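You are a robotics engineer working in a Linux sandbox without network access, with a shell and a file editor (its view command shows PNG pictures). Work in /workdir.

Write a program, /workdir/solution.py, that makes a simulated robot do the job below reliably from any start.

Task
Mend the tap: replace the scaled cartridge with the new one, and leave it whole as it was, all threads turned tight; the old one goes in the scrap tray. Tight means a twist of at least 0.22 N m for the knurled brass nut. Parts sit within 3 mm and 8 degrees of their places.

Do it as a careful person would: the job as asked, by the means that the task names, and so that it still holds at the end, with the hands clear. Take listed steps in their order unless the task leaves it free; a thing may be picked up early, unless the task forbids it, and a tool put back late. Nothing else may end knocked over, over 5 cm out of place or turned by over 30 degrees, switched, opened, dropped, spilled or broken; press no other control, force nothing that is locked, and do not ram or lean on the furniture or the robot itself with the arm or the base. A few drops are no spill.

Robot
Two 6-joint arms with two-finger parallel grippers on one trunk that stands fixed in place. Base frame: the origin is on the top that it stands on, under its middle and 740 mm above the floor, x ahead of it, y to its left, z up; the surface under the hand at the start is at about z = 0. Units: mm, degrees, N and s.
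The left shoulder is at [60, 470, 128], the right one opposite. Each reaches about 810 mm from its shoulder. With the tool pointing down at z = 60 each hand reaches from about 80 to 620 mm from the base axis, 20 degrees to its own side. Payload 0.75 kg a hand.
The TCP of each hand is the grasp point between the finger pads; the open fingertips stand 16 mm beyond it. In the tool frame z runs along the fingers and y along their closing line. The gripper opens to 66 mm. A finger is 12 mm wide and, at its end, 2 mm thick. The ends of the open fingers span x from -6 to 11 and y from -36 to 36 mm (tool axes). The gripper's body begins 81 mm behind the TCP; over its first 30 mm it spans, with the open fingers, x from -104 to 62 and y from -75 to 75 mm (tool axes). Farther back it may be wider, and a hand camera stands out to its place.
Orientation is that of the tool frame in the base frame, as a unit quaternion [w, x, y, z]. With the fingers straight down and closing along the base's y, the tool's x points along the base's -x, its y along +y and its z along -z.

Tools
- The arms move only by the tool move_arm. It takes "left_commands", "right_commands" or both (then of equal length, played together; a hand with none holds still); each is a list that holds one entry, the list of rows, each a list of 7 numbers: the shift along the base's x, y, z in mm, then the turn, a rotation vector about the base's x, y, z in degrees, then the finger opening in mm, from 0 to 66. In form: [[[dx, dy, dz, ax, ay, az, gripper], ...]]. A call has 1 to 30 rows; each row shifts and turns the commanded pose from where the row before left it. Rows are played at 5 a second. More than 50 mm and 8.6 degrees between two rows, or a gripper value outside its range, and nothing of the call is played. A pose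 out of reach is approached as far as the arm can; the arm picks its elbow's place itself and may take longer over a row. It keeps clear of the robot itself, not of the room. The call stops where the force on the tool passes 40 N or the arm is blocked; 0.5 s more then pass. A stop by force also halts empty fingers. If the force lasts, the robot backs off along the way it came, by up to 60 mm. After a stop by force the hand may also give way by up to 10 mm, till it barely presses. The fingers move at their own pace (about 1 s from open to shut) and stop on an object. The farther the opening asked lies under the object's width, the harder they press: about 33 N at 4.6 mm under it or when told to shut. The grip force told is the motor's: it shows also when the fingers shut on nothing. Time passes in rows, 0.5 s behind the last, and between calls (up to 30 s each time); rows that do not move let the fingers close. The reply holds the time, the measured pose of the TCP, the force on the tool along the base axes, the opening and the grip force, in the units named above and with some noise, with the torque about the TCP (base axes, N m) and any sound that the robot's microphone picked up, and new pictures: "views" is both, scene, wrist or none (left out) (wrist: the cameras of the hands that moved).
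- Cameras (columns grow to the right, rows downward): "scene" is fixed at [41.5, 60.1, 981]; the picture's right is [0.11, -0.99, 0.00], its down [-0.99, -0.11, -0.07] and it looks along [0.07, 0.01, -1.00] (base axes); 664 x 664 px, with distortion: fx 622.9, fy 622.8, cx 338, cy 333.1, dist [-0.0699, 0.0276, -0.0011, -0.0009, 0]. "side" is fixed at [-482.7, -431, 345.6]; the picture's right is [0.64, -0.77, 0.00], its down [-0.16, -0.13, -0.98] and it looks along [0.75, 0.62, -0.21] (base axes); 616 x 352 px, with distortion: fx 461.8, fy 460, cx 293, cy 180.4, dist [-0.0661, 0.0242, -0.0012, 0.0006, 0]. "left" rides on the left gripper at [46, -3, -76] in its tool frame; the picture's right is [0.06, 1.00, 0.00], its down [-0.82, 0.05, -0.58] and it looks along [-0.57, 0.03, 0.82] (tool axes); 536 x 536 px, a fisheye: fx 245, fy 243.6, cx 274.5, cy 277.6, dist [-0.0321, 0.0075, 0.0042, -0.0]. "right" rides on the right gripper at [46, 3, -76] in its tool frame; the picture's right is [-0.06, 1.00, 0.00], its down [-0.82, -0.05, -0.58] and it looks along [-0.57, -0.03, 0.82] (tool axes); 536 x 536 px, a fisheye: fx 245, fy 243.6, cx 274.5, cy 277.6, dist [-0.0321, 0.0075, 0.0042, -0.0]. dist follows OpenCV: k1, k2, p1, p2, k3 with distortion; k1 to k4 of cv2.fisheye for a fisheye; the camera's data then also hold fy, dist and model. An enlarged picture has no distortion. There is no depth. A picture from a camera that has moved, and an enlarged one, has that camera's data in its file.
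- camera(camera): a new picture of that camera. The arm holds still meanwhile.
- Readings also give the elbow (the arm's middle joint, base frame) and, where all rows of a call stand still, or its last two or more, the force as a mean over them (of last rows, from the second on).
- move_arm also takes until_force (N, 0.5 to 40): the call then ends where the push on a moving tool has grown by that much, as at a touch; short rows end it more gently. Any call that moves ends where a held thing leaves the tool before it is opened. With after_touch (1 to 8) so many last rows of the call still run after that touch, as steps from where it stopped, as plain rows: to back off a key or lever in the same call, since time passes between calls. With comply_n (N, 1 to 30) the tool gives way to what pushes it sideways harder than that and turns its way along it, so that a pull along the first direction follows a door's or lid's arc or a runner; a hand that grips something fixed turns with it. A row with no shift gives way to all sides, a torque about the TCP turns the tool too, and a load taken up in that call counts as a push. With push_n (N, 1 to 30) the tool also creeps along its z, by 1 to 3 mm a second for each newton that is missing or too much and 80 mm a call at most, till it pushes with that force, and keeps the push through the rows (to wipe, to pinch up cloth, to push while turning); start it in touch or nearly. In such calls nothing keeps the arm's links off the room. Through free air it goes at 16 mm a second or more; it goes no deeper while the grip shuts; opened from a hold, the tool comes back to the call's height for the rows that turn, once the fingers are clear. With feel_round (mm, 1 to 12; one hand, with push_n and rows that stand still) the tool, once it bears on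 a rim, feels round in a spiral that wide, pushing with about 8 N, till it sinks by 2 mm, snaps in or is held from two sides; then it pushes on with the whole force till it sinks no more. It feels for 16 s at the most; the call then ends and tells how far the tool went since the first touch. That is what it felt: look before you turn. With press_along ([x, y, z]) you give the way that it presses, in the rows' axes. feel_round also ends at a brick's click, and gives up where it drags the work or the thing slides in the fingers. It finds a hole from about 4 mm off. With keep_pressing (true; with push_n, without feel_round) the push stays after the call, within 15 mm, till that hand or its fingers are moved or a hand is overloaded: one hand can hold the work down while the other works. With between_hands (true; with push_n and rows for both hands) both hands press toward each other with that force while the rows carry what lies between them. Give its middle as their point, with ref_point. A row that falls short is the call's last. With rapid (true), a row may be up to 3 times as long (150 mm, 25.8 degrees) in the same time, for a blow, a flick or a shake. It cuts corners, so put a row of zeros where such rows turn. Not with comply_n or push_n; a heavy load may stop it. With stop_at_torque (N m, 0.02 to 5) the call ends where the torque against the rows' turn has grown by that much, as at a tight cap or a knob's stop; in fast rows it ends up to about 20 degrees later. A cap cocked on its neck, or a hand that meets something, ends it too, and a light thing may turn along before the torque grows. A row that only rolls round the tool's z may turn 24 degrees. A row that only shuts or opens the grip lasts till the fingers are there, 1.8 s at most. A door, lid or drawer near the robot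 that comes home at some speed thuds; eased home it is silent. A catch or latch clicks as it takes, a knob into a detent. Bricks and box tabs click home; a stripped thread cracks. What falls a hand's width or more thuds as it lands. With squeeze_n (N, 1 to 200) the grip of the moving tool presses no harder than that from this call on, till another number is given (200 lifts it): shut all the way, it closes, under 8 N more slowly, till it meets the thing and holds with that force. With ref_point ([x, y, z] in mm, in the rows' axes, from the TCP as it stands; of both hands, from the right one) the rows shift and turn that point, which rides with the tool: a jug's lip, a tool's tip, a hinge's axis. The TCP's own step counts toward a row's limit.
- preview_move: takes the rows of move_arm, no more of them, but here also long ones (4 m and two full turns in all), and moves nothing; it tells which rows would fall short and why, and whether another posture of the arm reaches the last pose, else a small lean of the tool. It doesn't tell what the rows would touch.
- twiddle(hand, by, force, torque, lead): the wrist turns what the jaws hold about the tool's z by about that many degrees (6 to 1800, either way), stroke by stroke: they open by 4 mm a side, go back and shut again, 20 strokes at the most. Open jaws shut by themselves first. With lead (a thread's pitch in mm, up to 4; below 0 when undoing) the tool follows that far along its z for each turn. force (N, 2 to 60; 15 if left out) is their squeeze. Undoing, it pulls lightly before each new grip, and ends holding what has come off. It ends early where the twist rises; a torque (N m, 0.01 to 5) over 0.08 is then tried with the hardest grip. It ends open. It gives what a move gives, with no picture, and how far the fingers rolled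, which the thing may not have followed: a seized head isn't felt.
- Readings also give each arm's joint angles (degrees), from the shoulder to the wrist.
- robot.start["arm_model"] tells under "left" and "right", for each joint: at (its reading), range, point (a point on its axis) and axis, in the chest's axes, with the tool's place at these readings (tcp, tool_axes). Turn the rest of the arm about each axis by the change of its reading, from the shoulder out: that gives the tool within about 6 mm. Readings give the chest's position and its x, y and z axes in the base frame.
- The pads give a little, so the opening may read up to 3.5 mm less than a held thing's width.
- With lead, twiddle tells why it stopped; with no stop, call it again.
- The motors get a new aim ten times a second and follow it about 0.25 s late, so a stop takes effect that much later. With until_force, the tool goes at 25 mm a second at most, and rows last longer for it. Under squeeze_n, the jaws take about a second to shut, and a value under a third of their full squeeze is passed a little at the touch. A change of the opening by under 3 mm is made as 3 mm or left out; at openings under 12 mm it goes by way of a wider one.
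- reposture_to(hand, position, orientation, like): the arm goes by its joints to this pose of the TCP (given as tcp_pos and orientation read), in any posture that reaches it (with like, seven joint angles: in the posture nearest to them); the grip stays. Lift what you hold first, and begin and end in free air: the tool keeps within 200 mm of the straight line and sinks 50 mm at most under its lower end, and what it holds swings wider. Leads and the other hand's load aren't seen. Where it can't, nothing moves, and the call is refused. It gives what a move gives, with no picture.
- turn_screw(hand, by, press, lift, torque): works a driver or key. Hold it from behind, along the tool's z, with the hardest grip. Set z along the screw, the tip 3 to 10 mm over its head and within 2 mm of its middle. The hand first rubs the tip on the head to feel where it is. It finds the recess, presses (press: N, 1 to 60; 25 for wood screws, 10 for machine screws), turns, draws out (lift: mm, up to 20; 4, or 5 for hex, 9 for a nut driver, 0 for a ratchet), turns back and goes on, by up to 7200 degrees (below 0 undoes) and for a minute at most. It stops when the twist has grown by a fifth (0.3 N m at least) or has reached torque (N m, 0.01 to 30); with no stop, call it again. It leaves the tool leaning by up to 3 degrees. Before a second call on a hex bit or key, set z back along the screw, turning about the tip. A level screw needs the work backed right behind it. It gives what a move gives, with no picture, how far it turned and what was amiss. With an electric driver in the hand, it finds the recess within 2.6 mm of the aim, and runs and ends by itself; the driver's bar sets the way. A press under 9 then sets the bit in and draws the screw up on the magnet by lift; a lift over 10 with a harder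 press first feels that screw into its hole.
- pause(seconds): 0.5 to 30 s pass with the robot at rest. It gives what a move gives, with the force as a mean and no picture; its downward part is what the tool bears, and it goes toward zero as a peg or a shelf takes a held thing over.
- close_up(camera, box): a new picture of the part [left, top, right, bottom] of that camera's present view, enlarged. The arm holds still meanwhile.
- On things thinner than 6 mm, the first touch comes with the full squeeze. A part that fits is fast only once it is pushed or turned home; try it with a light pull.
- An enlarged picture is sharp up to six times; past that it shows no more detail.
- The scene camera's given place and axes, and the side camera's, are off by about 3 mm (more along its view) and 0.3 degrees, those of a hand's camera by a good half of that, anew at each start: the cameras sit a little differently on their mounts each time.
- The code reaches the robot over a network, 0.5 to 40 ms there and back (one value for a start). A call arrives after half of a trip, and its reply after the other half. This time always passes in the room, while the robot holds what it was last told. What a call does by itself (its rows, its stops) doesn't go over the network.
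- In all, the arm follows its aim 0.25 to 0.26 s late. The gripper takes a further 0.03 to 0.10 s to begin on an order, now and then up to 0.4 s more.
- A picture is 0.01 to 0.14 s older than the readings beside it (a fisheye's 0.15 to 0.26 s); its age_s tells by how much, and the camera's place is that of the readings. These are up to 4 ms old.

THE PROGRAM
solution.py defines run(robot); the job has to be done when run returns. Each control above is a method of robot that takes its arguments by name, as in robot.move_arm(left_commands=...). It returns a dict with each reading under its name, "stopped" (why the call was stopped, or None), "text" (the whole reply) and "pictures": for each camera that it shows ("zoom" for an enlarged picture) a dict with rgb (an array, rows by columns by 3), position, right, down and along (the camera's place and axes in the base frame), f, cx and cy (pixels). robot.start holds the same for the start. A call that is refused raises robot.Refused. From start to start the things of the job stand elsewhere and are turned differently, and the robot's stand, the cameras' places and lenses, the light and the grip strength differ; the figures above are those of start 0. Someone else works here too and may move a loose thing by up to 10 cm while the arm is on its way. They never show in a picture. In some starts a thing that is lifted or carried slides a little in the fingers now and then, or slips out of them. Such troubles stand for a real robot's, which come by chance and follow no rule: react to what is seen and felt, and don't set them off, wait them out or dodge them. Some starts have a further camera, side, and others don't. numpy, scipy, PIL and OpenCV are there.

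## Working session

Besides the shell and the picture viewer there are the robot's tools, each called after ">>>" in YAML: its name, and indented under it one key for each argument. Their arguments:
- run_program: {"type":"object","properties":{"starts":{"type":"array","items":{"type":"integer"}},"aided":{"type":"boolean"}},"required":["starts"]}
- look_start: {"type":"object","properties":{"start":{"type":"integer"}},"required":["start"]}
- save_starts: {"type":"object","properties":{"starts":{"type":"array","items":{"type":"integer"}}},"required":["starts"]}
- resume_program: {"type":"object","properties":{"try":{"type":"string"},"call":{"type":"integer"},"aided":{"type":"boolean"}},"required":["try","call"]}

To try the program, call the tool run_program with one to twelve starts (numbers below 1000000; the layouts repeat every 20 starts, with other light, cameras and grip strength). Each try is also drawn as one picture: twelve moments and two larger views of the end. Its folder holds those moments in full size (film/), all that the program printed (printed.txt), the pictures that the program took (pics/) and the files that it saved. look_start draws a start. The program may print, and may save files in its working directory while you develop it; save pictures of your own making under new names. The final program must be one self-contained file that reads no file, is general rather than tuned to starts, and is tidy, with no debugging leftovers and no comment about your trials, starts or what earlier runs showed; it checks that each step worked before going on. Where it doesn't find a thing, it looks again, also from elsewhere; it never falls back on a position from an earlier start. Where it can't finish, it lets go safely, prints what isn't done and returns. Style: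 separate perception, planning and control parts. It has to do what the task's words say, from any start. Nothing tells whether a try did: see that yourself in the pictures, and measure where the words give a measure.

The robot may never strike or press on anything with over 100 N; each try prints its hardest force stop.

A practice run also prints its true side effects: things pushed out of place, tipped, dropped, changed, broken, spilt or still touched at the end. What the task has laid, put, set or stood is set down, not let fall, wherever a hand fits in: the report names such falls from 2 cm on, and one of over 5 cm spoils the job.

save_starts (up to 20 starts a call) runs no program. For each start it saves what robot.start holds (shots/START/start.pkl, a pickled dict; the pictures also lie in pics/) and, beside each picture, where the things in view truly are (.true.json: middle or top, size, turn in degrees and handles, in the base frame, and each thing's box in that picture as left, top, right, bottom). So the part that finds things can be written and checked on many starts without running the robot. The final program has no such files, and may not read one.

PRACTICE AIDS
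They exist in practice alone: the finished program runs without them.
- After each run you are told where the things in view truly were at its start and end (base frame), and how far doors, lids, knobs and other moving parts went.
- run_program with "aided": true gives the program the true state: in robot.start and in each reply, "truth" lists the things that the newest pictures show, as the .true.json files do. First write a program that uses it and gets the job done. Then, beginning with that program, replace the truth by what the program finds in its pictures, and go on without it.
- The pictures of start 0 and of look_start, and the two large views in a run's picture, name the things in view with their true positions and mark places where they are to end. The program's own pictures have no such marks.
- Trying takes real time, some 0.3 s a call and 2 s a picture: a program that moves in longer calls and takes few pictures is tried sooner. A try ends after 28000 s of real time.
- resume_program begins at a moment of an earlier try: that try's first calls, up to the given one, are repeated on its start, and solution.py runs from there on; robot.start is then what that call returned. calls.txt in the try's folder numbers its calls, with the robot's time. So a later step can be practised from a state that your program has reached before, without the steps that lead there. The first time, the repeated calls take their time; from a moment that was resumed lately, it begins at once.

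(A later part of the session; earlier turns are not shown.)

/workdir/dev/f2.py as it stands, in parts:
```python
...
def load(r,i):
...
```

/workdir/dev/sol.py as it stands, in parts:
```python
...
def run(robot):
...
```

```bash
cd /workdir/runs; grep -E "^c(9[5-9]|10[5-6]|11[3-5]|129) " 031_start0/trace.txt | cut -c1-250; echo; grep -E "^c(32[1-9]|330|36[6-9]|37[0-9]|41[6-9]|42[0-6]) " 031_start3/trace.txt | cut -c1-250; echo; grep -E "^c(30[5-9]|31[0-6]) " 031_start3/trace.txt | cut -c1-250
```

```text
c95 t144.5 l n2 [-2.4  2.3  4.3 -0.5  0.5  1.6] w66  -> [119.2  49.5 100.8] F[ 1.7 -6.5 -0.6] Mz-0.08 o66.1  
c96 t145.8 l n2 [0. 0. 0. 0. 0. 0.] w0  -> [120.1  49.9 100.9] F[ 1.4 -5.   0.1] Mz-0.09 o45.4  
c97 t148.1 l n9 [  0.    0.    0.    1.1   2.3 180. ] w0  -> [115.2  47.1 108.5] F[-0.8  0.7 -0.7] Mz-0.06 o45.4  
c98 t149.4 l n4 [ 0.2 -1.8 13.4 -0.3 -0.  -0. ] w0  -> [116.6  49.9 114.1] F[-0.3  1.9 -2.8] Mz-0.03 o45.4  
c99 t150.3 l n2 [ 0.  -0.1 -8.   0.  -0.   0. ] w0  -> [117.   46.6 113.4] F[ 0.4 -2.7 -0.4] Mz-0.05 o45.4  
c105 t157.9 l n2 [0. 0. 0. 0. 0. 0.] w0  -> [120.2  50.3 102.3] F[1.  0.3 0.7] Mz-0.04 o45.4  
c106 t160.2 l n9 [  0.    0.    0.   -0.2   1.7 180. ] w0  -> [115.6  46.6 111.4] F[-0.9  2.8 -2.4] Mz-0.06 o45.4  
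c113 t169.3 l n2 [0. 0. 0. 0. 0. 0.] w0  -> [119.4  49.  100.7] F[ 1.  -4.9  0.3] Mz0.12 o45.4  
c114 t171.8 l n9 [  0.    0.    0.    1.4   3.3 180. ] w0  -> [ 86.5  44.1 106.5] F[ 0.2 -2.6  0.6] Mz0.04 o0.0 stopped in row 8 (left hand): the held thing left the tool; the commanded pose is now the measured one 
c115 t173.1 l n4 [ 0.3 -1.8 13.3 -0.3 -0.1 -0. ] w0  -> [ 86.5  44.5 113.4] F[ 0.4  1.4 -2.1] Mz0.0 o0.0  
c129 t193.9 l n9 [  0.    0.    0.    2.8  -1.6 180. ] w0  -> [119.1  47.  102.7] F[-0.5 -2.6 -0.2] Mz-0.04 o46.6  

c321 t481.9 l n2 [-0.3  1.6  0.8  0.   0.  -0. ] w0  -> [218.2  94.6 185.1] F[ 2.9 -4.7  0.5] Mz-0.07 o52.1  
c322 t483.8 l n7 [  1.3  -0.3 -42.1   1.3  -0.1  -0.1] w0  -> [217.2  96.2 151.6] F[-0.1  0.1  1.2] Mz-0.09 o52.1  
c323 t484.7 l n2 [ 2.  -3.  -0.8 -0.3 -0.1 -0. ] w0  -> [218.2  94.7 147.2] F[-0.5  1.4 -0.1] Mz-0.03 o52.1  
c324 t485.7 l n2 [-0.1 -0.5  2.2 -0.   0.   0. ] w0  -> [218.   95.4 147.4] F[-2.   4.1 -1.1] Mz0.0 o52.1  
c325 t486.6 l n2 [ 0.1 -1.3  2.2 -0.  -0.   0. ] w0  -> [218.7  93.9 150.7] F[-1.5  4.9 -1.2] Mz-0.03 o52.1  
c326 t488.7 l n8 [0. 0. 0. 0. 0. 0.] w0 {'push_n': 3} -> [219.8  88.9 144.7] F[ 1.7 -2.5  8.7] Mz-0.04 o52.1  
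c327 t490.9 l n8 [0. 0. 0. 0. 0. 0.] w0 {'push_n': 3} -> [219.7  89.1 144.6] F[ 0.8 -0.2  5.1] Mz-0.03 o52.1  
c328 t497.2 l n29 [0. 0. 0. 0. 0. 0.] w0 {'push_n': 2} -> [217.3  92.2 130.7] F[-0.2  3.8  0.2] Mz0.02 o52.1  
c329 t499.3 l n8 [0. 0. 0. 0. 0. 0.] w0 {'push_n': 3} -> [217.3  91.2 128.6] F[-1.1  2.2  3.4] Mz-0.01 o52.1  
c330 t501.4 l n8 [0. 0. 0. 0. 0. 0.] w0 {'push_n': 3} -> [217.6  90.9 127.4] F[-1.4  3.3  6.4] Mz-0.05 o51.8  
c366 t566.9 l n7 [  1.5   2.2 -35.6   0.2  -0.    0.4] w0  -> [218.9  90.2 152.2] F[ 0.2 -0.8  1.9] Mz-0.06 o52.1  
c367 t567.8 l n2 [ 2.1  2.1 -2.2 -0.1 -0.1  0. ] w0  -> [218.5  91.5 147.8] F[ 0.8 -1.1  0.8] Mz0.02 o52.1  
c368 t568.8 l n2 [ 0.8 -0.3  1.6  0.  -0.  -0. ] w0  -> [218.1  91.9 147.6] F[-2.2  2.  -0.2] Mz0.06 o52.1  
c369 t569.7 l n2 [ 1.2 -1.   1.8  0.  -0.  -0.1] w0  -> [219.2  92.5 146.8] F[-2.7  3.8 -1.9] Mz0.07 o52.1  
c370 t570.6 l n2 [ 0.6 -2.1  3.  -0.1 -0.1  0. ] w0  -> [220.6  90.9 149.8] F[-2.4  4.3 -0.7] Mz0.1 o52.1  
c371 t571.5 l n2 [-1.3  0.  -0.9 -0.   0.  -0. ] w0  -> [220.7  90.8 149.9] F[-0.8  2.3  0. ] Mz0.02 o52.1  
c372 t572.5 l n2 [-1.4  0.3 -1.  -0.   0.  -0. ] w0  -> [220.7  90.7 149.9] F[ 0.4  0.6 -0.7] Mz0.02 o52.1  
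c373 t573.4 l n2 [-1.4  0.4 -1.  -0.   0.  -0. ] w0  -> [220.5  90.2 150. ] F[ 1.1 -1.7  0.7] Mz-0.08 o52.1  
c374 t574.3 l n2 [-1.2  1.  -1.1 -0.   0.  -0. ] w0  -> [219.4  90.8 146.7] F[ 2.2 -2.7  1.5] Mz-0.06 o52.1  
c375 t575.3 l n2 [ 0.1  0.3  2.9  0.  -0.   0. ] w0  -> [218.8  92.3 146.7] F[ 1.   1.  -1.6] Mz-0.01 o52.1  
c376 t576.2 l n2 [ 1.  -2.   2.8 -0.1 -0.   0. ] w0  -> [218.7  92.3 148.3] F[ 0.1  0.4 -1.5] Mz0.05 o52.1  
c377 t578.3 l n8 [0. 0. 0. 0. 0. 0.] w0 {'push_n': 3} -> [220.4  88.1 145.1] F[ 0.5 -0.6  6. ] Mz-0.04 o52.1  
c378 t580.5 l n8 [0. 0. 0. 0. 0. 0.] w0 {'push_n': 3} -> [220.4  88.1 145. ] F[ 0.2 -1.1  3.7] Mz-0.01 o52.1  
c379 t586.8 l n29 [0. 0. 0. 0. 0. 0.] w0 {'push_n': 2} -> [217.6  89.5 128.9] F[-1.3  2.6  0.4] Mz0.08 o52.1  
c416 t655.0 l n2 [ 1.7  1.8  1.1 -0.1 -0.   0.1] w0  -> [221.2  92.2 184.4] F[ 1.3 -3.3  0.7] Mz0.04 o51.8  
c417 t657.0 l n7 [ -3.7  -1.6 -41.8   0.9  -0.4  -0.2] w0  -> [220.4  94.3 151.1] F[0.8 0.3 2.7] Mz-0.07 o51.8  
c418 t657.9 l n2 [-1.5 -2.3 -2.2 -0.  -0.  -0. ] w0  -> [219.4  92.5 148.1] F[-0.4 -0.6  1.8] Mz-0.06 o51.8  
c419 t660.0 l n8 [0. 0. 0. 0. 0. 0.] w0 {'push_n': 3} -> [218.2  90.8 140.1] F[ 0.  -0.1  1.3] Mz-0.06 o51.4  
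c420 t662.2 l n8 [0. 0. 0. 0. 0. 0.] w0 {'push_n': 3} -> [218.1  91.2 128.5] F[1.2 0.5 2. ] Mz-0.06 o51.4  
c421 t664.3 l n8 [0. 0. 0. 0. 0. 0.] w0 {'push_n': 3} -> [218.   91.1 120.3] F[-0.7  1.9  2.3] Mz-0.01 o51.4  
c422 t666.4 l n8 [0. 0. 0. 0. 0. 0.] w0 {'push_n': 3} -> [218.   91.  116.5] F[-0.9  1.3  3.3] Mz-0.02 o51.4  
c423 t668.5 l n8 [0. 0. 0. 0. 0. 0.] w0 {'push_n': 3} -> [218.1  91.1 112.6] F[-1.   2.   2.9] Mz0.02 o51.4  
c424 t670.7 l n8 [0. 0. 0. 0. 0. 0.] w0 {'push_n': 3} -> [218.1  91.1 109. ] F[-0.6  2.7  3. ] Mz-0.04 o51.4  
c425 t672.8 l n8 [0. 0. 0. 0. 0. 0.] w0 {'push_n': 3} -> [218.2  90.9 105.7] F[-0.9  2.6  4.2] Mz0.0 o51.4  
c426 t674.9 l n8 [0. 0. 0. 0. 0. 0.] w0 {'push_n': 3} -> [218.   91.1 103.5] F[-1.4  3.1  4.9] Mz-0.05 o51.4  

c305 t464.2 l n6 [  1.9   3.2 -46.8  -0.1  -0.2   0.6] w66  -> [301.4 277.5  42.2] F[-0.7 -0.3  1.3] Mz-0.01 o65.8  
c306 t465.1 l n2 [ 1.7 -2.3  0.1 -0.1 -0.1 -0.1] w66  -> [301.9 278.4  39.6] F[-1.4  0.8  0.7] Mz-0.03 o65.8  
c307 t466.0 l n2 [ 0.9 -5.9  3.8 -0.1 -0.1 -0.4] w66  -> [302.9 274.1  43.5] F[-3.3  2.6 -0.6] Mz0.02 o65.8  
c308 t467.0 l n2 [-0.2  1.8 -2.4 -0.  -0.  -0. ] w66  -> [303.5 273.7  43.2] F[-1.1  0.8  1.2] Mz0.01 o65.8  
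c309 t467.9 l n2 [-1.1  2.4 -2.2  0.   0.  -0. ] w66  -> [303.4 273.6  42.1] F[ 0.7 -2.   0.8] Mz0.04 o65.8  
c310 t468.8 l n2 [-1.2  2.7 -0.8  0.1  0.1  0. ] w66  -> [300.7 276.1  39. ] F[ 1.8 -2.5  0.5] Mz0.03 o65.8  
c311 t469.8 l n2 [ 4.9 -1.3  4.9 -0.1 -0.2  0.1] w66  -> [301.2 276.8  41.1] F[-0.6  0.9 -1.4] Mz0.03 o65.8  
c312 t470.7 l n2 [ 1.5 -1.7  0.4 -1.  -0.6  0.3] w66  -> [305.6 273.7  41.7] F[ 2.7 -1.9 -1.4] Mz-0.02 o65.8  
c313 t471.6 l n2 [-5.4  3.1  1.5 -0.1 -0.2  0. ] w66  -> [302.4 276.2  44.2] F[ 3.  -3.6 -0.9] Mz-0.02 o65.8  
c314 t472.6 l n2 [-0.1 -0.3 -3.1  0.1  0.2  0. ] w66  -> [301.8 276.6  42.7] F[ 2.3 -2.7  0.6] Mz-0.01 o65.8  
c315 t473.5 l n2 [ 1.3 -1.3 -1.5  0.7  1.  -0.1] w66  -> [299.7 276.9  40.5] F[-3.1  1.8  0.3] Mz0.05 o65.8  
c316 t474.8 l n2 [0. 0. 0. 0. 0. 0.] w0  -> [299.9 276.7  40.6] F[-2.6  1.5 -0.5] Mz0.0 o52.1  
```

View /workdir/runs/031_start0/film.png

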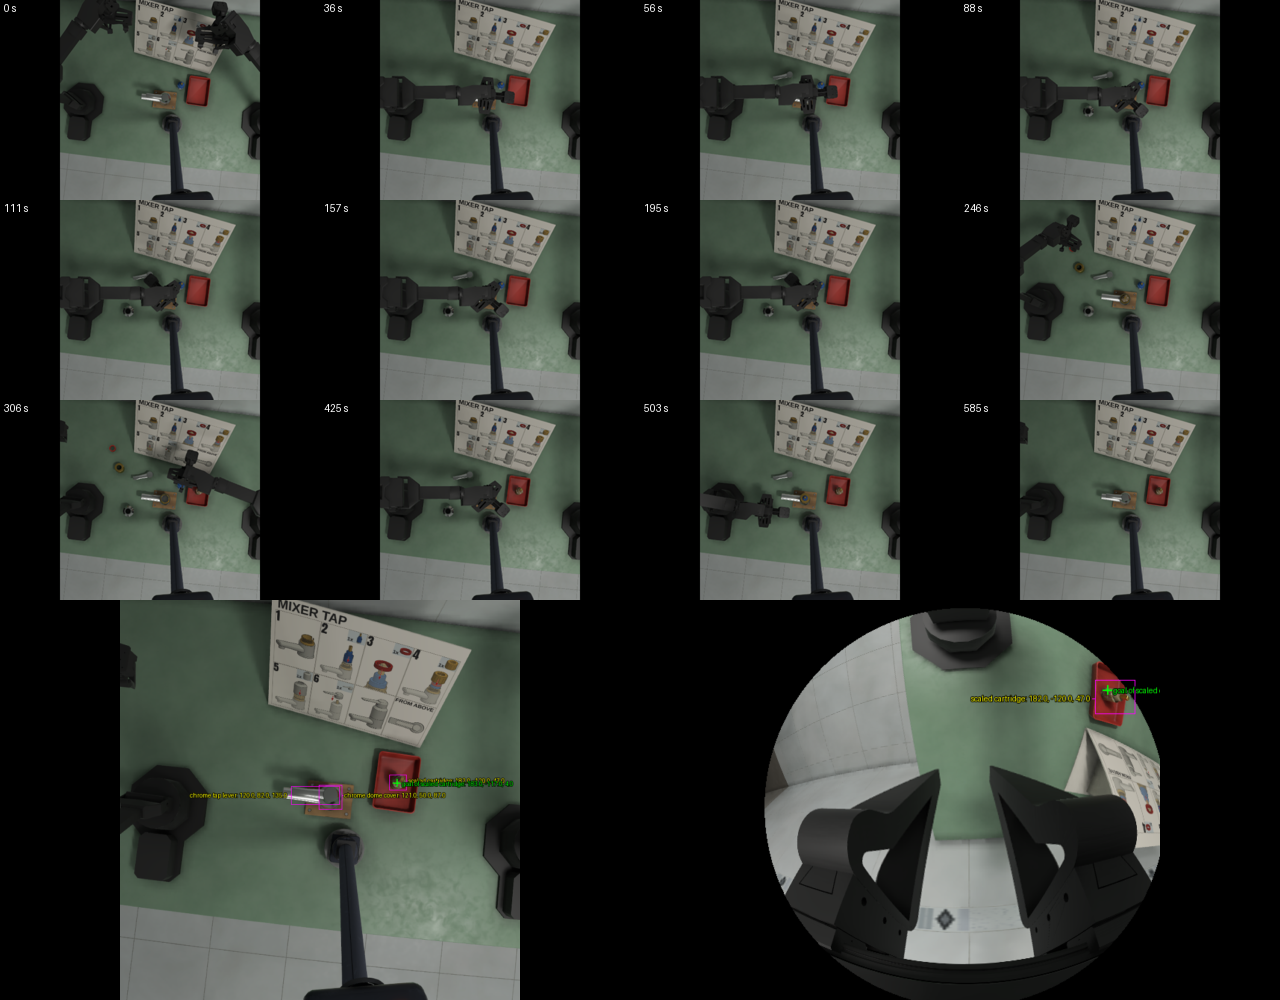

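```bash
cd /workdir/runs; for r in 031_start0 031_start1 031_start2 031_start3 031_start5; do echo == $r; sed -n '/^take off the nut/,/^take off the ring/p' $r/log.txt | grep -E "roll|set_fingers\[0|settle" | cut -c1-110 | head -36 | awk '{printf "%s\n",$0}' | grep -B1 -E "roll\[-" | grep -v "^--" | cut -c5-90; done
```

```text
== 031_start0
c59 set_fingers[0.0] x1 [119.8  50.   98.5] y-127 o45.9 M0.06 under [119.9  49.8  71.5
c60 roll[-180.0] x1 [119.1  48.6  98.4] y52 o45.4 M-0.07 under [119.4  49.4  71.4]
c65 set_fingers[0.0] x1 [120.   50.2 100.5] y-127 o45.4 M-0.05 under [119.9  50.2  73.
c66 roll[-180.0] x1 [119.   48.2 102. ] y52 o45.4 M-0.08 under [118.8  49.   75. ]
c72 set_fingers[0.0] x1 [120.3  50.1 100.2] y-127 o45.4 M0.06 under [120.2  50.1  73.2
c73 roll[-180.0] x1 [118.9  48.2 101.7] y52 o45.4 M-0.02 under [118.7  49.   74.7]
c78 set_fingers[0.0] x1 [119.4  49.  100.3] y-127 o45.4 M-0.02 under [119.3  48.8  73.
c79 roll[-180.0] x1 [119.6  49.4 101.5] y52 o45.4 M-0.11 under [119.5  50.1  74.5]
c84 set_fingers[0.0] x1 [119.8  49.6 100.7] y-126 o45.4 M0.04 under [119.7  49.5  73.7
c85 roll[-180.0] x1 [119.4  49.1 102.2] y53 o45.4 M-0.10 under [119.   49.8  75.3]
c90 set_fingers[0.0] x1 [120.4  50.4 100.6] y-127 o45.4 M-0.11 under [120.3  50.3  73.
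c91 roll[-180.0] x1 [118.8  47.9 102.1] y53 o45.4 M-0.13 under [118.6  48.7  75.1]
c96 set_fingers[0.0] x1 [120.4  50.5 100.2] y-127 o45.4 M-0.09 under [120.4  50.5  73.
c97 roll[-180.0] x1 [115.5  47.7 107.9] y52 o45.4 M-0.06 under [115.4  48.4  80.9]
c105 set_fingers[0.0] x1 [120.5  50.9 101.7] y-126 o45.4 M-0.04 under [120.6  51.1  74
c106 roll[-180.0] x1 [116.   47.2 110.8] y53 o45.4 M-0.06 under [116.   48.4  83.8]
c113 set_fingers[0.0] x1 [119.7  49.6 100. ] y-126 o45.4 M0.12 under [119.7  49.5  73.
c114 roll[-180.0] x1 [ 86.9  44.7 105.8] y24 o0.0 M0.04 under [86.1 45.2 78.8]
== 031_start1
c56 set_fingers[0.0] x1 [112.4   0.6  97.1] y-144 o45.9 M-0.08 under [112.5   0.4  70.
c57 roll[-180.0] x1 [113.3   1.   97.5] y36 o45.6 M-0.07 under [113.6   2.   70.5]
c62 set_fingers[0.0] x1 [113.5   1.4 100.1] y-143 o45.2 M0.04 under [113.5   1.4  73.1
c63 roll[-180.0] x1 [112.2   0.5 102. ] y36 o45.6 M-0.09 under [111.9   1.8  75. ]
c68 set_fingers[0.0] x1 [112.    0.4 101.4] y-144 o45.2 M-0.07 under [111.9   0.2  74.
c69 roll[-180.0] x1 [113.8   1.4 102.5] y36 o45.6 M-0.14 under [113.7   2.4  75.5]
c78 set_fingers[0.0] x1 [111.7   0.1 100.3] y-144 o45.2 M-0.06 under [111.6  -0.   73.
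c79 roll[-180.0] x1 [114.2   1.6 101.5] y36 o45.6 M-0.13 under [114.2   2.7  74.5]
c84 set_fingers[0.0] x1 [111.6   0.2 101.8] y-144 o45.2 M-0.06 under [111.7   0.   74.
c85 roll[-180.0] x1 [114.    1.5 103.3] y36 o45.4 M-0.10 under [114.    2.6  76.3]
c90 set_fingers[0.0] x1 [113.5   1.3 101.6] y-143 o45.2 M-0.05 under [113.5   1.2  74.
c91 roll[-180.0] x1 [112.    0.2 102.9] y36 o45.4 M-0.07 under [111.9   1.3  75.9]
c96 set_fingers[0.0] x1 [112.9   1.6 101.3] y-143 o45.2 M-0.10 under [112.8   1.7  74.
c97 roll[-180.0] x1 [110.5   1.1 110.2] y36 o45.2 M-0.11 under [110.2   2.4  83.2]
== 031_start2
c58 set_fingers[0.0] x1 [271.9  54.5  98.1] y-153 o45.5 M0.03 under [272.   54.6  71.1
c59 roll[-180.0] x1 [270.5  52.8  97.8] y26 o45.8 M-0.14 under [270.2  54.3  70.9]
c64 set_fingers[0.0] x1 [272.   54.3 101.1] y-153 o45.5 M-0.03 under [272.   54.5  74.
c65 roll[-180.0] x1 [270.2  52.9 103. ] y26 o45.5 M-0.05 under [269.6  54.3  76.1]
c70 set_fingers[0.0] x1 [271.7  54.1 100.5] y-153 o45.5 M-0.09 under [271.8  54.2  73.
c71 roll[-180.0] x1 [270.3  53.2 102.2] y26 o45.5 M-0.12 under [270.   54.4  75.2]
c77 set_fingers[0.0] x1 [272.3  54.5 101.4] y-153 o45.5 M-0.04 under [272.3  54.4  74.
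c78 roll[-180.0] x1 [269.9  53.1 102.8] y26 o45.5 M-0.14 under [269.2  54.   75.8]
c83 set_fingers[0.0] x1 [270.8  54.  100.2] y-153 o45.5 M-0.09 under [270.7  53.9  73.
c84 roll[-180.0] x1 [271.4  53.6 101.8] y26 o45.5 M-0.10 under [270.7  54.5  74.8]
c89 set_fingers[0.0] x1 [271.7  54.1 100.9] y-153 o45.5 M-0.01 under [271.5  54.2  73.
c90 roll[-180.0] x1 [270.8  53.6 102.8] y27 o45.8 M-0.10 under [269.9  54.7  75.9]
c95 set_fingers[0.0] x1 [272.7  54.5 100.2] y-153 o45.5 M-0.11 under [272.6  54.6  73.
c96 roll[-180.0] x1 [270.   53.6 107.4] y26 o45.5 M-0.07 under [269.3  54.7  80.4]
== 031_start3
c58 set_fingers[0.0] x1 [217.4  98.7  98.2] y-157 o45.8 M-0.05 under [217.3  98.8  71.
c59 roll[-180.0] x1 [216.3  97.6  97.8] y22 o45.5 M-0.08 under [215.7  98.8  70.8]
c65 set_fingers[0.0] x1 [218.9  99.4 100.9] y-157 o45.1 M0.02 under [218.8  99.6  73.9
c66 roll[-180.0] x1 [216.4  97.5 102.9] y22 o45.5 M-0.10 under [215.5  98.9  75.9]
c71 set_fingers[0.0] x1 [217.5  98.7 100.5] y-157 o45.1 M-0.06 under [217.5  98.5  73.
c72 roll[-180.0] x1 [217.7  98.3 101.8] y23 o45.5 M-0.09 under [217.3  98.9  74.8]
c78 set_fingers[0.0] x1 [217.5  98.6 100.2] y-156 o45.1 M0.00 under [217.3  98.8  73.2
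c79 roll[-180.0] x1 [217.8  98.1 102. ] y23 o45.5 M-0.09 under [217.   99.4  75.1]
c84 set_fingers[0.0] x1 [218.2  98.9 102. ] y-157 o45.1 M-0.11 under [218.1  98.8  75.
c85 roll[-180.0] x1 [217.2  98.3 103.3] y22 o45.5 M-0.11 under [216.4  99.1  76.3]
c90 set_fingers[0.0] x1 [217.2  98.5 100.4] y-157 o45.1 M-0.04 under [217.1  98.3  73.
c91 roll[-180.0] x1 [218.   98.5 101.5] y22 o45.5 M-0.08 under [217.7  99.1  74.6]
c96 set_fingers[0.0] x1 [217.1  98.3 101. ] y-157 o45.5 M-0.04 under [217.   98.2  74.
c97 roll[-180.0] x1 [215.4  98.6 106.2] y23 o45.5 M-0.08 under [214.7  99.2  79.2]
== 031_start5
c58 set_fingers[0.0] x1 [270.9 102.   97.7] y-150 o45.2 M-0.06 under [270.9 102.   70.
c59 roll[-180.0] x1 [270.1 100.8  97.8] y29 o45.5 M-0.11 under [269.6 101.9  70.8]
c65 set_fingers[0.0] x1 [270.3 101.5 101.2] y-150 o45.2 M0.04 under [270.3 101.4  74.2
c66 roll[-180.0] x1 [270.8 101.4 102.4] y29 o45.5 M-0.13 under [270.2 102.   75.4]
c71 set_fingers[0.0] x1 [270.9 101.7 100.5] y-150 o45.2 M-0.09 under [270.9 101.8  73.
c72 roll[-180.0] x1 [270.  100.9 102.1] y29 o45.5 M-0.13 under [269.4 102.   75.1]
c77 set_fingers[0.0] x1 [270.8 101.9 101. ] y-150 o45.2 M-0.08 under [270.6 101.9  74.
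c78 roll[-180.0] x1 [270.1 100.8 102.5] y29 o45.5 M-0.11 under [269.4 101.7  75.5]
c84 set_fingers[0.0] x1 [270.7 101.5 101.1] y-150 o45.2 M-0.03 under [270.8 101.4  74.
c85 roll[-180.0] x1 [270.3 101.  102.2] y29 o45.5 M-0.10 under [270.1 101.8  75.2]
c90 set_fingers[0.0] x1 [269.9 101.3 100.4] y-150 o45.5 M-0.06 under [269.9 101.3  73.
c91 roll[-180.0] x1 [270.9 101.6 101.6] y29 o45.5 M-0.10 under [270.5 102.5  74.6]
c96 set_fingers[0.0] x1 [270.5 101.4 100.2] y-151 o45.5 M-0.06 under [270.6 101.4  73.
c97 roll[-180.0] x1 [267.7 101.2 106.7] y29 o45.5 M-0.08 under [267.3 102.1  79.7]
```

```bash
cd /workdir/runs; grep -E "^c(5[0-9]|[6-8][0-9]|9[0-9]) " 031_start0/trace.txt | cut -c1-200 | tail -42
```

```text
c58 t86.3 l n2 [-0.3 -0.5 -7.2 -0.  -0.   0.1] w66  -> [120.2  49.   99.5] F[ 1.3 -0.1  1.2] Mz0.02 o66.1  
c59 t87.6 l n2 [0. 0. 0. 0. 0. 0.] w0  -> [119.5  49.4  99.2] F[ 1.2 -0.3  9. ] Mz0.06 o45.9  
c60 t90.0 l n9 [  0.    0.    0.   -0.5   0.7 180. ] w0  -> [118.8  48.   99. ] F[0.  1.2 2.5] Mz-0.07 o45.4  
c61 t91.3 l n2 [0. 0. 0. 0. 0. 0.] w66  -> [118.4  49.6  97.6] F[-0.4  1.6  0.7] Mz-0.03 o66.1  
c62 t93.6 l n9 [   0.     0.     0.     1.     8.  -179.2] w66  -> [119.3  52.9  95.1] F[-0.8  5.2 -1. ] Mz0.05 o66.1  
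c63 t94.6 l n2 [ 3.  -4.1 13.9 -6.5  0.4 -0.6] w66  -> [118.6  45.3 103. ] F[ 0.5 -5.8  0.8] Mz0.03 o66.1  
c64 t95.5 l n2 [ 1.5  3.8 -1.4  0.4  0.3  1. ] w66  -> [120.   48.6 101.6] F[ 1.2 -5.5 -1.1] Mz-0.01 o66.1  
c65 t96.8 l n2 [0. 0. 0. 0. 0. 0.] w0  -> [119.7  49.6 101.2] F[ 0.4 -5.  -0.5] Mz-0.05 o45.4  
c66 t99.1 l n9 [  0.    0.    0.    1.7   2.7 180. ] w0  -> [118.7  47.6 102.6] F[-1.2 -1.6 -3.2] Mz-0.08 o45.4  
c67 t100.8 l n2 [0. 0. 0. 0. 0. 0.] w66  -> [118.9  46.6 102.5] F[ 0.4 -1.4  0.6] Mz-0.01 o66.1  
c68 t103.1 l n9 [   0.     0.     0.    -2.5    2.2 -179.3] w66  -> [121.6  50.2 105.9] F[-0.2  0.4 -0.4] Mz0.03 o66.1  
c69 t104.1 l n2 [-3.7 -1.4 -4.3 -2.6 -1.1 -2.6] w66  -> [119.8  48.5  97.7] F[ 1.3 -6.4 -0.7] Mz0.0 o66.1  
c70 t105.0 l n2 [ 1.7  0.8  3.9 -0.7  0.6  1.9] w66  -> [118.3  48.5 101.4] F[ 0.6 -5.1  0.4] Mz-0.07 o66.1  
c71 t105.9 l n2 [ 2.1  0.6  0.2  0.  -0.  -0. ] w66  -> [120.6  49.1 101.1] F[ 1.1 -5.8 -0.8] Mz0.04 o66.1  
c72 t107.2 l n2 [0. 0. 0. 0. 0. 0.] w0  -> [120.   49.5 100.9] F[-0.2 -5.   0.2] Mz0.06 o45.4  
c73 t109.5 l n9 [  0.    0.    0.    1.7   2.6 180. ] w0  -> [118.6  47.6 102.3] F[-0.7 -2.1 -3.9] Mz-0.02 o45.4  
c74 t111.1 l n2 [0. 0. 0. 0. 0. 0.] w66  -> [118.7  47.2 102.2] F[ 0.5 -2.5  1. ] Mz0.03 o66.1  
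c75 t113.5 l n9 [   0.     0.     0.    -2.7    2.5 -179.5] w66  -> [120.5  51.5 104.7] F[-1.3  3.5 -0.7] Mz0.06 o66.1  
c76 t114.4 l n2 [-2.6 -2.8 -3.  -2.8 -1.2 -2. ] w66  -> [120.7  46.9  98.5] F[ 2.3 -5.7 -0.1] Mz0.03 o66.1  
c77 t115.3 l n2 [-1.   2.1  3.1 -0.5  0.5  1.3] w66  -> [119.1  48.2 101.2] F[ 1.7 -5.4 -0.4] Mz-0.04 o66.1  
c78 t117.1 l n2 [0. 0. 0. 0. 0. 0.] w0  -> [119.1  48.4 101. ] F[ 1.2 -4.9 -0.1] Mz-0.02 o45.4  
c79 t119.5 l n9 [  0.    0.    0.    1.7   3.5 180. ] w0  -> [119.3  48.8 102.1] F[ 1.2  0.5 -2.5] Mz-0.11 o45.4  
c80 t120.8 l n2 [0. 0. 0. 0. 0. 0.] w66  -> [117.4  50.9 102.5] F[ 0.2  1.3 -0.5] Mz-0.04 o66.1  
c81 t123.1 l n9 [   0.     0.     0.    -4.2    4.6 -179.8] w66  -> [119.9  51.1 107.4] F[ 0.1  5.7 -0.9] Mz0.02 o66.1  
c82 t124.1 l n2 [ 0.6 -1.9 -5.8 -4.4 -2.2 -1.7] w66  -> [120.6  46.3  95.9] F[ 1.4 -5.1 -0.9] Mz-0.01 o66.1  
c83 t125.0 l n2 [ 1.7  3.1  5.7 -0.8  0.9  2.3] w66  -> [120.   48.4 100.8] F[ 0.2 -5.8  0.5] Mz-0.05 o66.1  
c84 t126.9 l n2 [0. 0. 0. 0. 0. 0.] w0  -> [119.5  49.  101.4] F[ 0.5 -7.   0. ] Mz0.04 o45.4  
c85 t129.2 l n9 [  0.    0.    0.    2.1   3.3 180. ] w0  -> [119.1  48.5 102.9] F[-0.5 -1.9 -3.6] Mz-0.1 o45.4  
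c86 t130.7 l n2 [0. 0. 0. 0. 0. 0.] w66  -> [119.   51.2 103.1] F[ 0.1 -1.  -1.4] Mz-0.07 o66.1  
c87 t133.0 l n9 [   0.     0.     0.    -4.2    4.5 -180.3] w66  -> [121.8  52.8 107.5] F[-0.3  4.   0.2] Mz0.04 o66.1  
c88 t133.9 l n2 [-3.9 -4.  -5.8 -4.1 -2.1 -2. ] w66  -> [118.4  46.3  95.7] F[ 1.2 -5.7 -0.5] Mz-0.01 o66.1  
c89 t134.9 l n2 [ 3.9  3.1  5.9 -0.9  0.8  2.1] w66  -> [119.4  48.7 101.1] F[ 0.6 -6.4 -1.2] Mz-0.07 o66.1  
c90 t136.2 l n2 [0. 0. 0. 0. 0. 0.] w0  -> [120.1  49.8 101.3] F[ 0.5 -4.  -0.4] Mz-0.11 o45.4  
c91 t138.6 l n9 [  0.    0.    0.    1.5   3.  180. ] w0  -> [118.5  47.3 102.7] F[ 1.1 -3.  -0.8] Mz-0.13 o45.4  
c92 t140.3 l n2 [0. 0. 0. 0. 0. 0.] w66  -> [118.6  46.9 102.6] F[-0.2 -1.4 -0.2] Mz0.02 o66.1  
c93 t142.6 l n9 [   0.     0.     0.    -2.4    2.6 -180. ] w66  -> [119.7  51.1 106.1] F[-0.3  3.6 -0.8] Mz0.06 o66.1  
c94 t143.6 l n2 [-1.1 -2.2 -4.4 -2.9 -1.2 -2. ] w66  -> [121.2  46.6  97.3] F[ 1.  -5.9  0.3] Mz0.03 o66.1  
c95 t144.5 l n2 [-2.4  2.3  4.3 -0.5  0.5  1.6] w66  -> [119.2  49.5 100.8] F[ 1.7 -6.5 -0.6] Mz-0.08 o66.1  
c96 t145.8 l n2 [0. 0. 0. 0. 0. 0.] w0  -> [120.1  49.9 100.9] F[ 1.4 -5.   0.1] Mz-0.09 o45.4  
c97 t148.1 l n9 [  0.    0.    0.    1.1   2.3 180. ] w0  -> [115.2  47.1 108.5] F[-0.8  0.7 -0.7] Mz-0.06 o45.4  
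c98 t149.4 l n4 [ 0.2 -1.8 13.4 -0.3 -0.  -0. ] w0  -> [116.6  49.9 114.1] F[-0.3  1.9 -2.8] Mz-0.03 o45.4  
c99 t150.3 l n2 [ 0.  -0.1 -8.   0.  -0.   0. ] w0  -> [117.   46.6 113.4] F[ 0.4 -2.7 -0.4] Mz-0.05 o45.4  
```

```bash
cd /workdir/runs; for r in 031_start0 031_start1 031_start2 031_start3 031_start5; do echo == $r; sed -n '/^fit the new/,$p' $r/log.txt | grep -E "^fit|touch_down|stir|!!|settle" | awk '/^fit/{print; next} /settle/{s=$0; next} {if(s!=""){print s; s=""}; print}' | cut -c1-125 | grep -v -E "stop_at_torque" ; done
```

```text
== 031_start0
fit the new cartridge
    c221 settle x1 [119.9  49.9 163.5] y90 o7.9 M0.05 miss [ 0.   0.4  0.7  0.3  0.2 -0.1]
    c224 touch_down x3 [120.3  49.6 128.3] y90 o7.9 M0.05 under [121.4  50.   48. ]
fit the ring
    c242 settle x1 [119.9  49.3 133.4] y-80 o32.8 M-0.05 miss [-0.5  0.6  0.2  0.3  0.1  0. ]
    c245 touch_down x3 [119.3  49.5 111.8] y-80 o32.8 M-0.00 under [120.4  49.   90.2]
fit the nut
    c263 settle x2 [120.7  48.7 127.7] y53 o46.6 M-0.01 miss [-0.5 -0.6  0.7  0.1  0.1 -0.1]
    c266 touch_down x3 [119.2  48.5 102.9] y53 o46.6 M0.01 under [119.4  50.1  76.4]
    c301 settle x2 [120.4  49.5 100.1] y53 o66.1 M0.05 miss [ 0.   0.2  0.9  0.3 -0.1 -0. ]
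    c303 t476.7 !! stopped in row 6 (left hand): the torque grew by the amount asked; the commanded pose is now the measured 
fit the dome cover
    c336 settle x4 [120.2  51.7 149.2] y-81 o52.2 M0.05 miss [-0.7  0.1 -0.9 -0.1 -0.6  0.3]
    c338 touch_down x2 [120.9  48.6 137.8] y-81 o52.2 M0.01 under [121.5  46.1  97.5]
    c339 stir x1 [120.8  50.6 107.4] y-80 o52.0 M0.00 under [121.2  48.5  67.1]
    c341 touch_down x2 [120.   50.1 103.6] y-80 o52.0 M0.00 under [120.4  47.9  63.3]
    c344 t537.0 !! None / snap {'push_n': 19}
fit the lever
    c362 settle x2 [119.1  51.1 153.7] y-88 o36.4 M0.05 miss [ 0.5  0.2  1.5  0.1 -0.   0.2]
    c367 touch_down x5 [119.5  50.1 134.1] y-88 o36.4 M0.02 under [120.3  48.1 116.9]
    c370 t573.9 !! None / snap {'push_n': 19}
== 031_start1
fit the new cartridge
    c185 settle x3 [112.3  -0.1 162.8] y91 o7.8 M-0.02 miss [ 0.   0.1  0.3 -0.3 -0.3  0.1]
    c190 touch_down x5 [112.3  -1.1 127.4] y91 o7.8 M-0.06 under [111.3   0.   48.4]
fit the ring
    c218 settle x10 [111.3   0.4 131.7] y-79 o33.2 M0.03 miss [ 0.9 -0.2 -1.9 -0.5 -0.4 -0.1]
    c220 touch_down x2 [112.8  -3.1 124.3] y-79 o33.2 M0.04 under [112.4  -3.2 106.5]
    c221 stir x1 [113.5  -1.  107.7] y-80 o33.2 M-0.01 under [113.1  -0.8  90. ]
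    c223 touch_down x2 [113.6  -1.4 107.5] y-80 o33.0 M-0.01 under [113.2  -1.2  89.7]
fit the nut
    c247 settle x6 [110.9  -0.2 127.8] y36 o45.2 M0.04 miss [ 0.1  0.3 -0.5  0.3  0.1  0.1]
    c250 touch_down x3 [111.8   0.4 101.5] y36 o45.2 M0.01 under [112.6   0.6  76.2]
    c289 settle x3 [111.9   0.2 100.4] y36 o65.6 M0.01 miss [ 0.   0.3  0.6  0.  -0.1 -0.1]
    c291 t469.4 !! stopped in row 5 (left hand): the torque grew by the amount asked; the commanded pose is now the measured 
fit the dome cover
    c318 settle x3 [112.1   1.3 148.2] y-81 o52.4 M-0.07 miss [-0.  -0.4 -0.3  0.1  0.1  0.1]
    c324 touch_down x6 [112.5   0.4 117.5] y-81 o52.4 M-0.03 under [112.5  -0.1  77.5]
    c325 stir x1 [112.6   0.9  99.8] y-80 o52.4 M-0.05 under [112.5   0.5  59.9]
    c327 touch_down x2 [112.9   0.8  99.5] y-80 o52.4 M-0.01 under [112.8   0.4  59.6]
    c331 t535.3 !! None / snap {'push_n': 24}
fit the lever
    c352 settle x1 [112.   -1.2 157.1] y-88 o36.6 M-0.04 miss [ 0.2  0.4  0.7  0.  -0.  -0.2]
    c354 touch_down x2 [112.3  -1.4 150.5] y-88 o36.6 M-0.03 under [112.   -0.3 130.7]
    c355 stir x1 [111.9  -0.2 137.4] y-88 o36.6 M0.01 under [111.7   0.9 117.6]
    c357 touch_down x2 [112.5  -1.  137.2] y-88 o36.6 M0.03 under [112.3   0.1 117.3]
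    c360 t580.1 !! None / snap {'push_n': 19}
== 031_start2
fit the new cartridge
    c194 settle x1 [ 118.1 -117.3   79.6] y94 o31.8 M0.02 miss [ 0.2 -0.5  0.8 -0.6  0.   0. ]
    c202 touch_down x2 [162.3 -56.7  79.1] y90 o8.0 M-0.02 under [163.3 -56.7  -1.3]
    c237 settle x3 [272.6  53.6 171.3] y-90 o8.0 M-0.05 miss [-0.3  0.3 -1.8 -0.3  0.   0.3]
    c239 touch_down x2 [272.7  51.4 165.7] y-90 o8.0 M-0.01 under [273.   50.6  80.2]
    c240 stir x1 [271.2  52.2 141.5] y-90 o8.0 M0.00 under [271.   52.8  56.1]
    c242 touch_down x2 [271.2  52.  133.9] y-90 o8.0 M-0.02 under [271.3  52.   48.5]
fit the ring
    c262 settle x2 [271.8  53.3 131.5] y-61 o32.9 M-0.02 miss [ 0.5  0.1  0.1 -0.2  0.2  0.4]
    c265 touch_down x3 [271.1  52.2 109.1] y-61 o32.9 M-0.04 under [271.1  52.1  89.5]
fit the nut
    c294 settle x2 [274.2  53.9 128.5] y27 o46.2 M-0.06 miss [-0.6  0.6  1.4 -0.3  0.2 -0. ]
    c297 touch_down x3 [274.4  52.1 109. ] y27 o46.2 M-0.01 under [273.1  51.   81.1]
    c298 stir x1 [272.5  54.5 104.1] y27 o45.5 M-0.06 under [270.9  53.8  76.2]
    c300 touch_down x2 [272.5  54.5 104.1] y27 o45.5 M-0.06 under [270.9  53.8  76.2]
    c338 settle x2 [272.7  53.6 100.5] y27 o65.5 M0.06 miss [-0.7  0.   0.5  0.2 -0.   0.1]
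    c340 t504.8 !! stopped in row 7 (left hand): the torque grew by the amount asked; the commanded pose is now the measured 
fit the dome cover
    c370 settle x3 [271.9  53.7 147.9] y-60 o51.1 M-0.00 miss [ 0.3 -0.1  0.1 -0.4  0.2  0.1]
    c372 touch_down x2 [272.3  51.5 142.4] y-60 o51.1 M0.01 under [272.4  51.6 102.4]
    c373 stir x1 [271.   52.7 116. ] y-61 o51.1 M-0.01 under [271.   53.2  76. ]
    c375 touch_down x2 [271.5  52.6 113.6] y-61 o51.1 M-0.00 under [271.6  53.1  73.6]
    c377 stir x1 [271.2  53.1 100. ] y-61 o51.1 M-0.05 under [270.9  54.2  59.9]
    c379 touch_down x2 [271.2  53.1  99.7] y-61 o51.1 M-0.03 under [270.9  54.2  59.6]
    c383 t572.2 !! None / snap {'push_n': 24}
fit the lever
    c405 settle x2 [271.5  52.4 153.9] y-89 o36.4 M0.02 miss [ 0.6 -0.2 -0.4  0.1 -0.1 -0.2]
    c407 touch_down x2 [272.2  52.8 147.5] y-89 o36.4 M0.02 under [272.1  54.1 132. ]
    c408 stir x1 [271.3  53.3 134.6] y-89 o36.4 M-0.05 under [271.2  54.5 119.1]
    c410 touch_down x2 [271.1  53.3 134. ] y-89 o36.4 M-0.03 under [271.   54.5 118.5]
    c413 t617.6 !! None / snap {'push_n': 19}
== 031_start3
fit the new cartridge
    c197 settle x0 [218.8  98.2 162.8] y-0 o8.0 M0.07 miss [-0.5 -0.1 -1.2  0.1  0.1  0.1]
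    c201 touch_down x4 [218.3  97.6 125.8] y-0 o8.0 M0.05 under [218.7  97.2  48.2]
fit the ring
    c219 settle x1 [219.8  98.2 130.9] y-70 o33.9 M0.03 miss [ 0.1 -0.6 -0.5  0.2 -0.1  0.1]
    c222 touch_down x3 [219.4  97.9 107.9] y-70 o33.9 M0.02 under [218.3  97.9  89.5]
fit the nut
    c242 settle x5 [220.1  98.5 126.4] y22 o46.5 M0.04 miss [-0.2  0.7  1.4 -0.4  0.   0.2]
    c245 touch_down x3 [219.8  97.7 105.8] y22 o46.5 M-0.05 under [218.8  96.2  79.9]
    c285 settle x2 [218.5  97.7 100.9] y23 o66.1 M0.08 miss [ 0.2  0.1  0.1 -0.1  0.4  0.3]
    c287 t442.2 !! stopped in row 11 (left hand): the torque grew by the amount asked; the commanded pose is now the measured
fit the dome cover
    c325 settle x3 [219.   99.9 149.5] y-70 o52.1 M-0.03 miss [-0.4  0.5 -1.6 -0.2  0.2 -0.1]
    c327 touch_down x2 [220.   95.1 143.2] y-70 o52.1 M-0.02 under [220.6  92.1 103.4]
    c328 stir x1 [217.6  98.2 129.4] y-70 o52.1 M0.02 under [217.9  95.9  89.6]
    c330 touch_down x2 [217.9  96.9 126.1] y-70 o51.8 M-0.05 under [218.3  94.5  86.2]
    c332 stir x1 [217.8  97.2 125.4] y-70 o51.8 M-0.09 under [216.8  99.7  85.9]
    c334 touch_down x2 [217.8  97.2 125. ] y-70 o51.8 M-0.04 under [216.8  99.7  85.5]
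    c336 stir x1 [217.8  97.2 124.3] y-70 o51.8 M-0.06 under [216.8  99.5  84.8]
    c338 touch_down x2 [217.8  97.2 123.9] y-70 o51.8 M-0.07 under [216.8  99.5  84.4]
    c340 stir x1 [217.7  97.5 123.1] y-70 o51.8 M-0.07 under [216.7  99.6  83.5]
    c342 touch_down x2 [217.7  97.5 122.7] y-70 o51.8 M-0.04 under [216.7  99.6  83.1]
    c351 touch_down x3 [300.1 280.2  39.2] y-40 o51.8 M0.02 under [303.4 276.6  -0. ]
    c376 settle x10 [219.1  98.3 147.1] y-70 o52.1 M0.05 miss [ 0.7 -0.9  0.7 -1.  -0.3 -0.3]
    c378 touch_down x2 [220.8  94.2 143.6] y-70 o52.1 M-0.01 under [220.   94.3 103.8]
    c379 stir x1 [218.   95.6 127.5] y-70 o52.1 M0.08 under [216.9  96.1  87.8]
    c381 touch_down x2 [218.7  94.8 122.3] y-70 o51.8 M0.02 under [217.7  95.1  82.5]
    c383 stir x1 [218.6  95.3 118.3] y-70 o51.8 M-0.11 under [216.7  99.7  78.7]
    c385 touch_down x2 [218.6  95.3 117.9] y-70 o51.8 M-0.05 under [216.7  99.7  78.3]
    c387 stir x1 [218.5  95.5 116.8] y-70 o51.8 M-0.02 under [216.6  99.9  77.2]
    c389 touch_down x2 [218.5  95.5 116.4] y-70 o51.8 M-0.04 under [216.7  99.9  76.9]
    c391 stir x1 [218.6  95.7 115.3] y-70 o51.8 M-0.03 under [216.9  99.9  75.7]
    c393 touch_down x2 [218.6  95.7 114.9] y-70 o51.8 M-0.03 under [216.8  99.9  75.3]
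    c402 touch_down x3 [302.8 275.8  39.6] y-40 o51.8 M0.03 under [303.1 274.2  -0.2]
    c418 settle x1 [219.8  98.5 146.7] y-70 o51.8 M-0.06 miss [-0.2 -0.6  0.6  0.2  0.4  0.1]
    c426 touch_down x8 [218.4  97.2 102. ] y-70 o51.4 M-0.05 under [217.7  97.2  62.7]
    c429 t679.5 !! None / snap {'push_n': 19}
fit the lever
    c447 settle x1 [220.4  96.5 154.2] y-90 o36.4 M-0.00 miss [-0.6 -0.4  0.8  0.4  0.5  0.3]
    c449 touch_down x2 [219.4  96.5 149.2] y-90 o36.4 M0.01 under [218.6  97.9 132.2]
    c450 stir x1 [218.2  97.2 138.7] y-90 o36.4 M-0.03 under [217.4  98.6 121.7]
    c452 touch_down x2 [218.2  97.4 135.3] y-90 o36.4 M0.01 under [217.4  98.9 118.3]
    c455 t721.1 !! None / snap {'push_n': 19}
== 031_start5
fit the new cartridge
    c194 settle x1 [270.8 103.  166.8] y-90 o7.9 M-0.05 miss [ 0.7 -0.5 -1.   0.1  0.3  0. ]
    c198 touch_down x4 [271.1 101.6 129.4] y-90 o7.9 M-0.06 under [271.4 100.5  47.7]
fit the ring
    c215 settle x1 [271.2 100.4 132.2] y-59 o33.7 M-0.01 miss [ 0.7  0.2  0.1  0.1 -0.1 -0.4]
    c218 touch_down x3 [270.7 100.8 109.5] y-59 o33.7 M-0.02 under [270.2 101.5  89.2]
fit the nut
    c242 settle x8 [271.4 101.6 124.7] y29 o45.2 M0.02 miss [-0.4 -0.2  2.3 -0.2 -0.4  0.2]
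    c245 touch_down x3 [270.7 101.9 101.5] y29 o45.2 M0.03 under [270.9 101.9  76.4]
    c281 settle x2 [272.  102.2 100.9] y30 o65.3 M0.05 miss [-0.6 -0.7  0.1  0.2  0.3 -0.1]
    c283 t446.9 !! stopped in row 7 (left hand): the torque grew by the amount asked; the commanded pose is now the measured 
fit the dome cover
    c315 settle x4 [270.7 101.8 147.7] y-60 o51.2 M0.01 miss [ 0.5 -0.1 -0.3  0.1  0.2  0.2]
    c317 touch_down x2 [272.1  99.3 142. ] y-60 o51.2 M-0.01 under [272.7  98.7 102.6]
    c318 stir x1 [271.4 100.6 126.4] y-60 o51.2 M0.00 under [271.7 100.3  86.9]
    c320 touch_down x2 [270.9 100.6 122. ] y-60 o51.2 M-0.02 under [271.2 100.2  82.6]
    c322 stir x1 [270.8 101.2 100.9] y-60 o51.2 M-0.04 under [270.6 102.2  61.4]
    c324 touch_down x2 [270.7 101.3 100.1] y-60 o51.2 M-0.06 under [270.5 102.2  60.6]
    c328 t516.4 !! None / snap {'push_n': 24}
fit the lever
    c346 settle x1 [271.6 101.9 155.1] y89 o36.3 M-0.04 miss [-0.  -0.6  0.6  0.1  0.1 -0. ]
    c348 touch_down x2 [271.4 101.6 148.6] y89 o36.3 M-0.03 under [271.3 101.8 130.9]
    c349 stir x1 [270.8 102.4 135.5] y89 o36.3 M-0.05 under [270.6 102.6 117.8]
    c351 touch_down x2 [271.1 102.  135.2] y89 o36.3 M-0.05 under [270.9 102.2 117.5]
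    c354 t559.9 !! None / snap {'push_n': 19}
```

```bash
cd /workdir/dev; cat > rec.py <<'E'
"""replay a run offline with dev/sol.py to get the commands that went with the replies"""
import sys,pickle,cv2,io,contextlib
sys.path.insert(0,'/workdir/dev'); import sol
def unpack(rep):
    rep=dict(rep); rep['pictures']={k:{**p,'rgb':cv2.imdecode(p['rgb'],1)} for k,p in rep['pictures'].items()}; return rep
class R:
    class Refused(Exception): pass
    def __init__(s,d): s.old=pickle.load(open(d+'/replies.pkl','rb')); s.start=unpack(s.old[0][1]); s.c=0; s.out=[('start',{},{**s.old[0][1],'pictures':{}})]
    def __getattr__(s,n):
        def f(**k):
            s.c+=1; assert s.old[s.c][0]==n; s.out.append((n,k,{**s.old[s.c][1],'pictures':{}})); return unpack(s.old[s.c][1])
        return f
for d in sys.argv[1:]:
    r=R(d)
    with contextlib.redirect_stdout(io.StringIO()): sol.run(r)
    pickle.dump(r.out,open(d+'/calls.pkl','wb')); print(d,r.c,len(r.old))
E
time python rec.py ../runs/031_start{0,1,2,3,5}
```

```text
../runs/031_start0 376 377
../runs/031_start1 366 367
../runs/031_start2 419 420
../runs/031_start3 461 462
../runs/031_start5 360 361
real	2m3.323s
user	1m34.287s
sys	0m1.791s
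```

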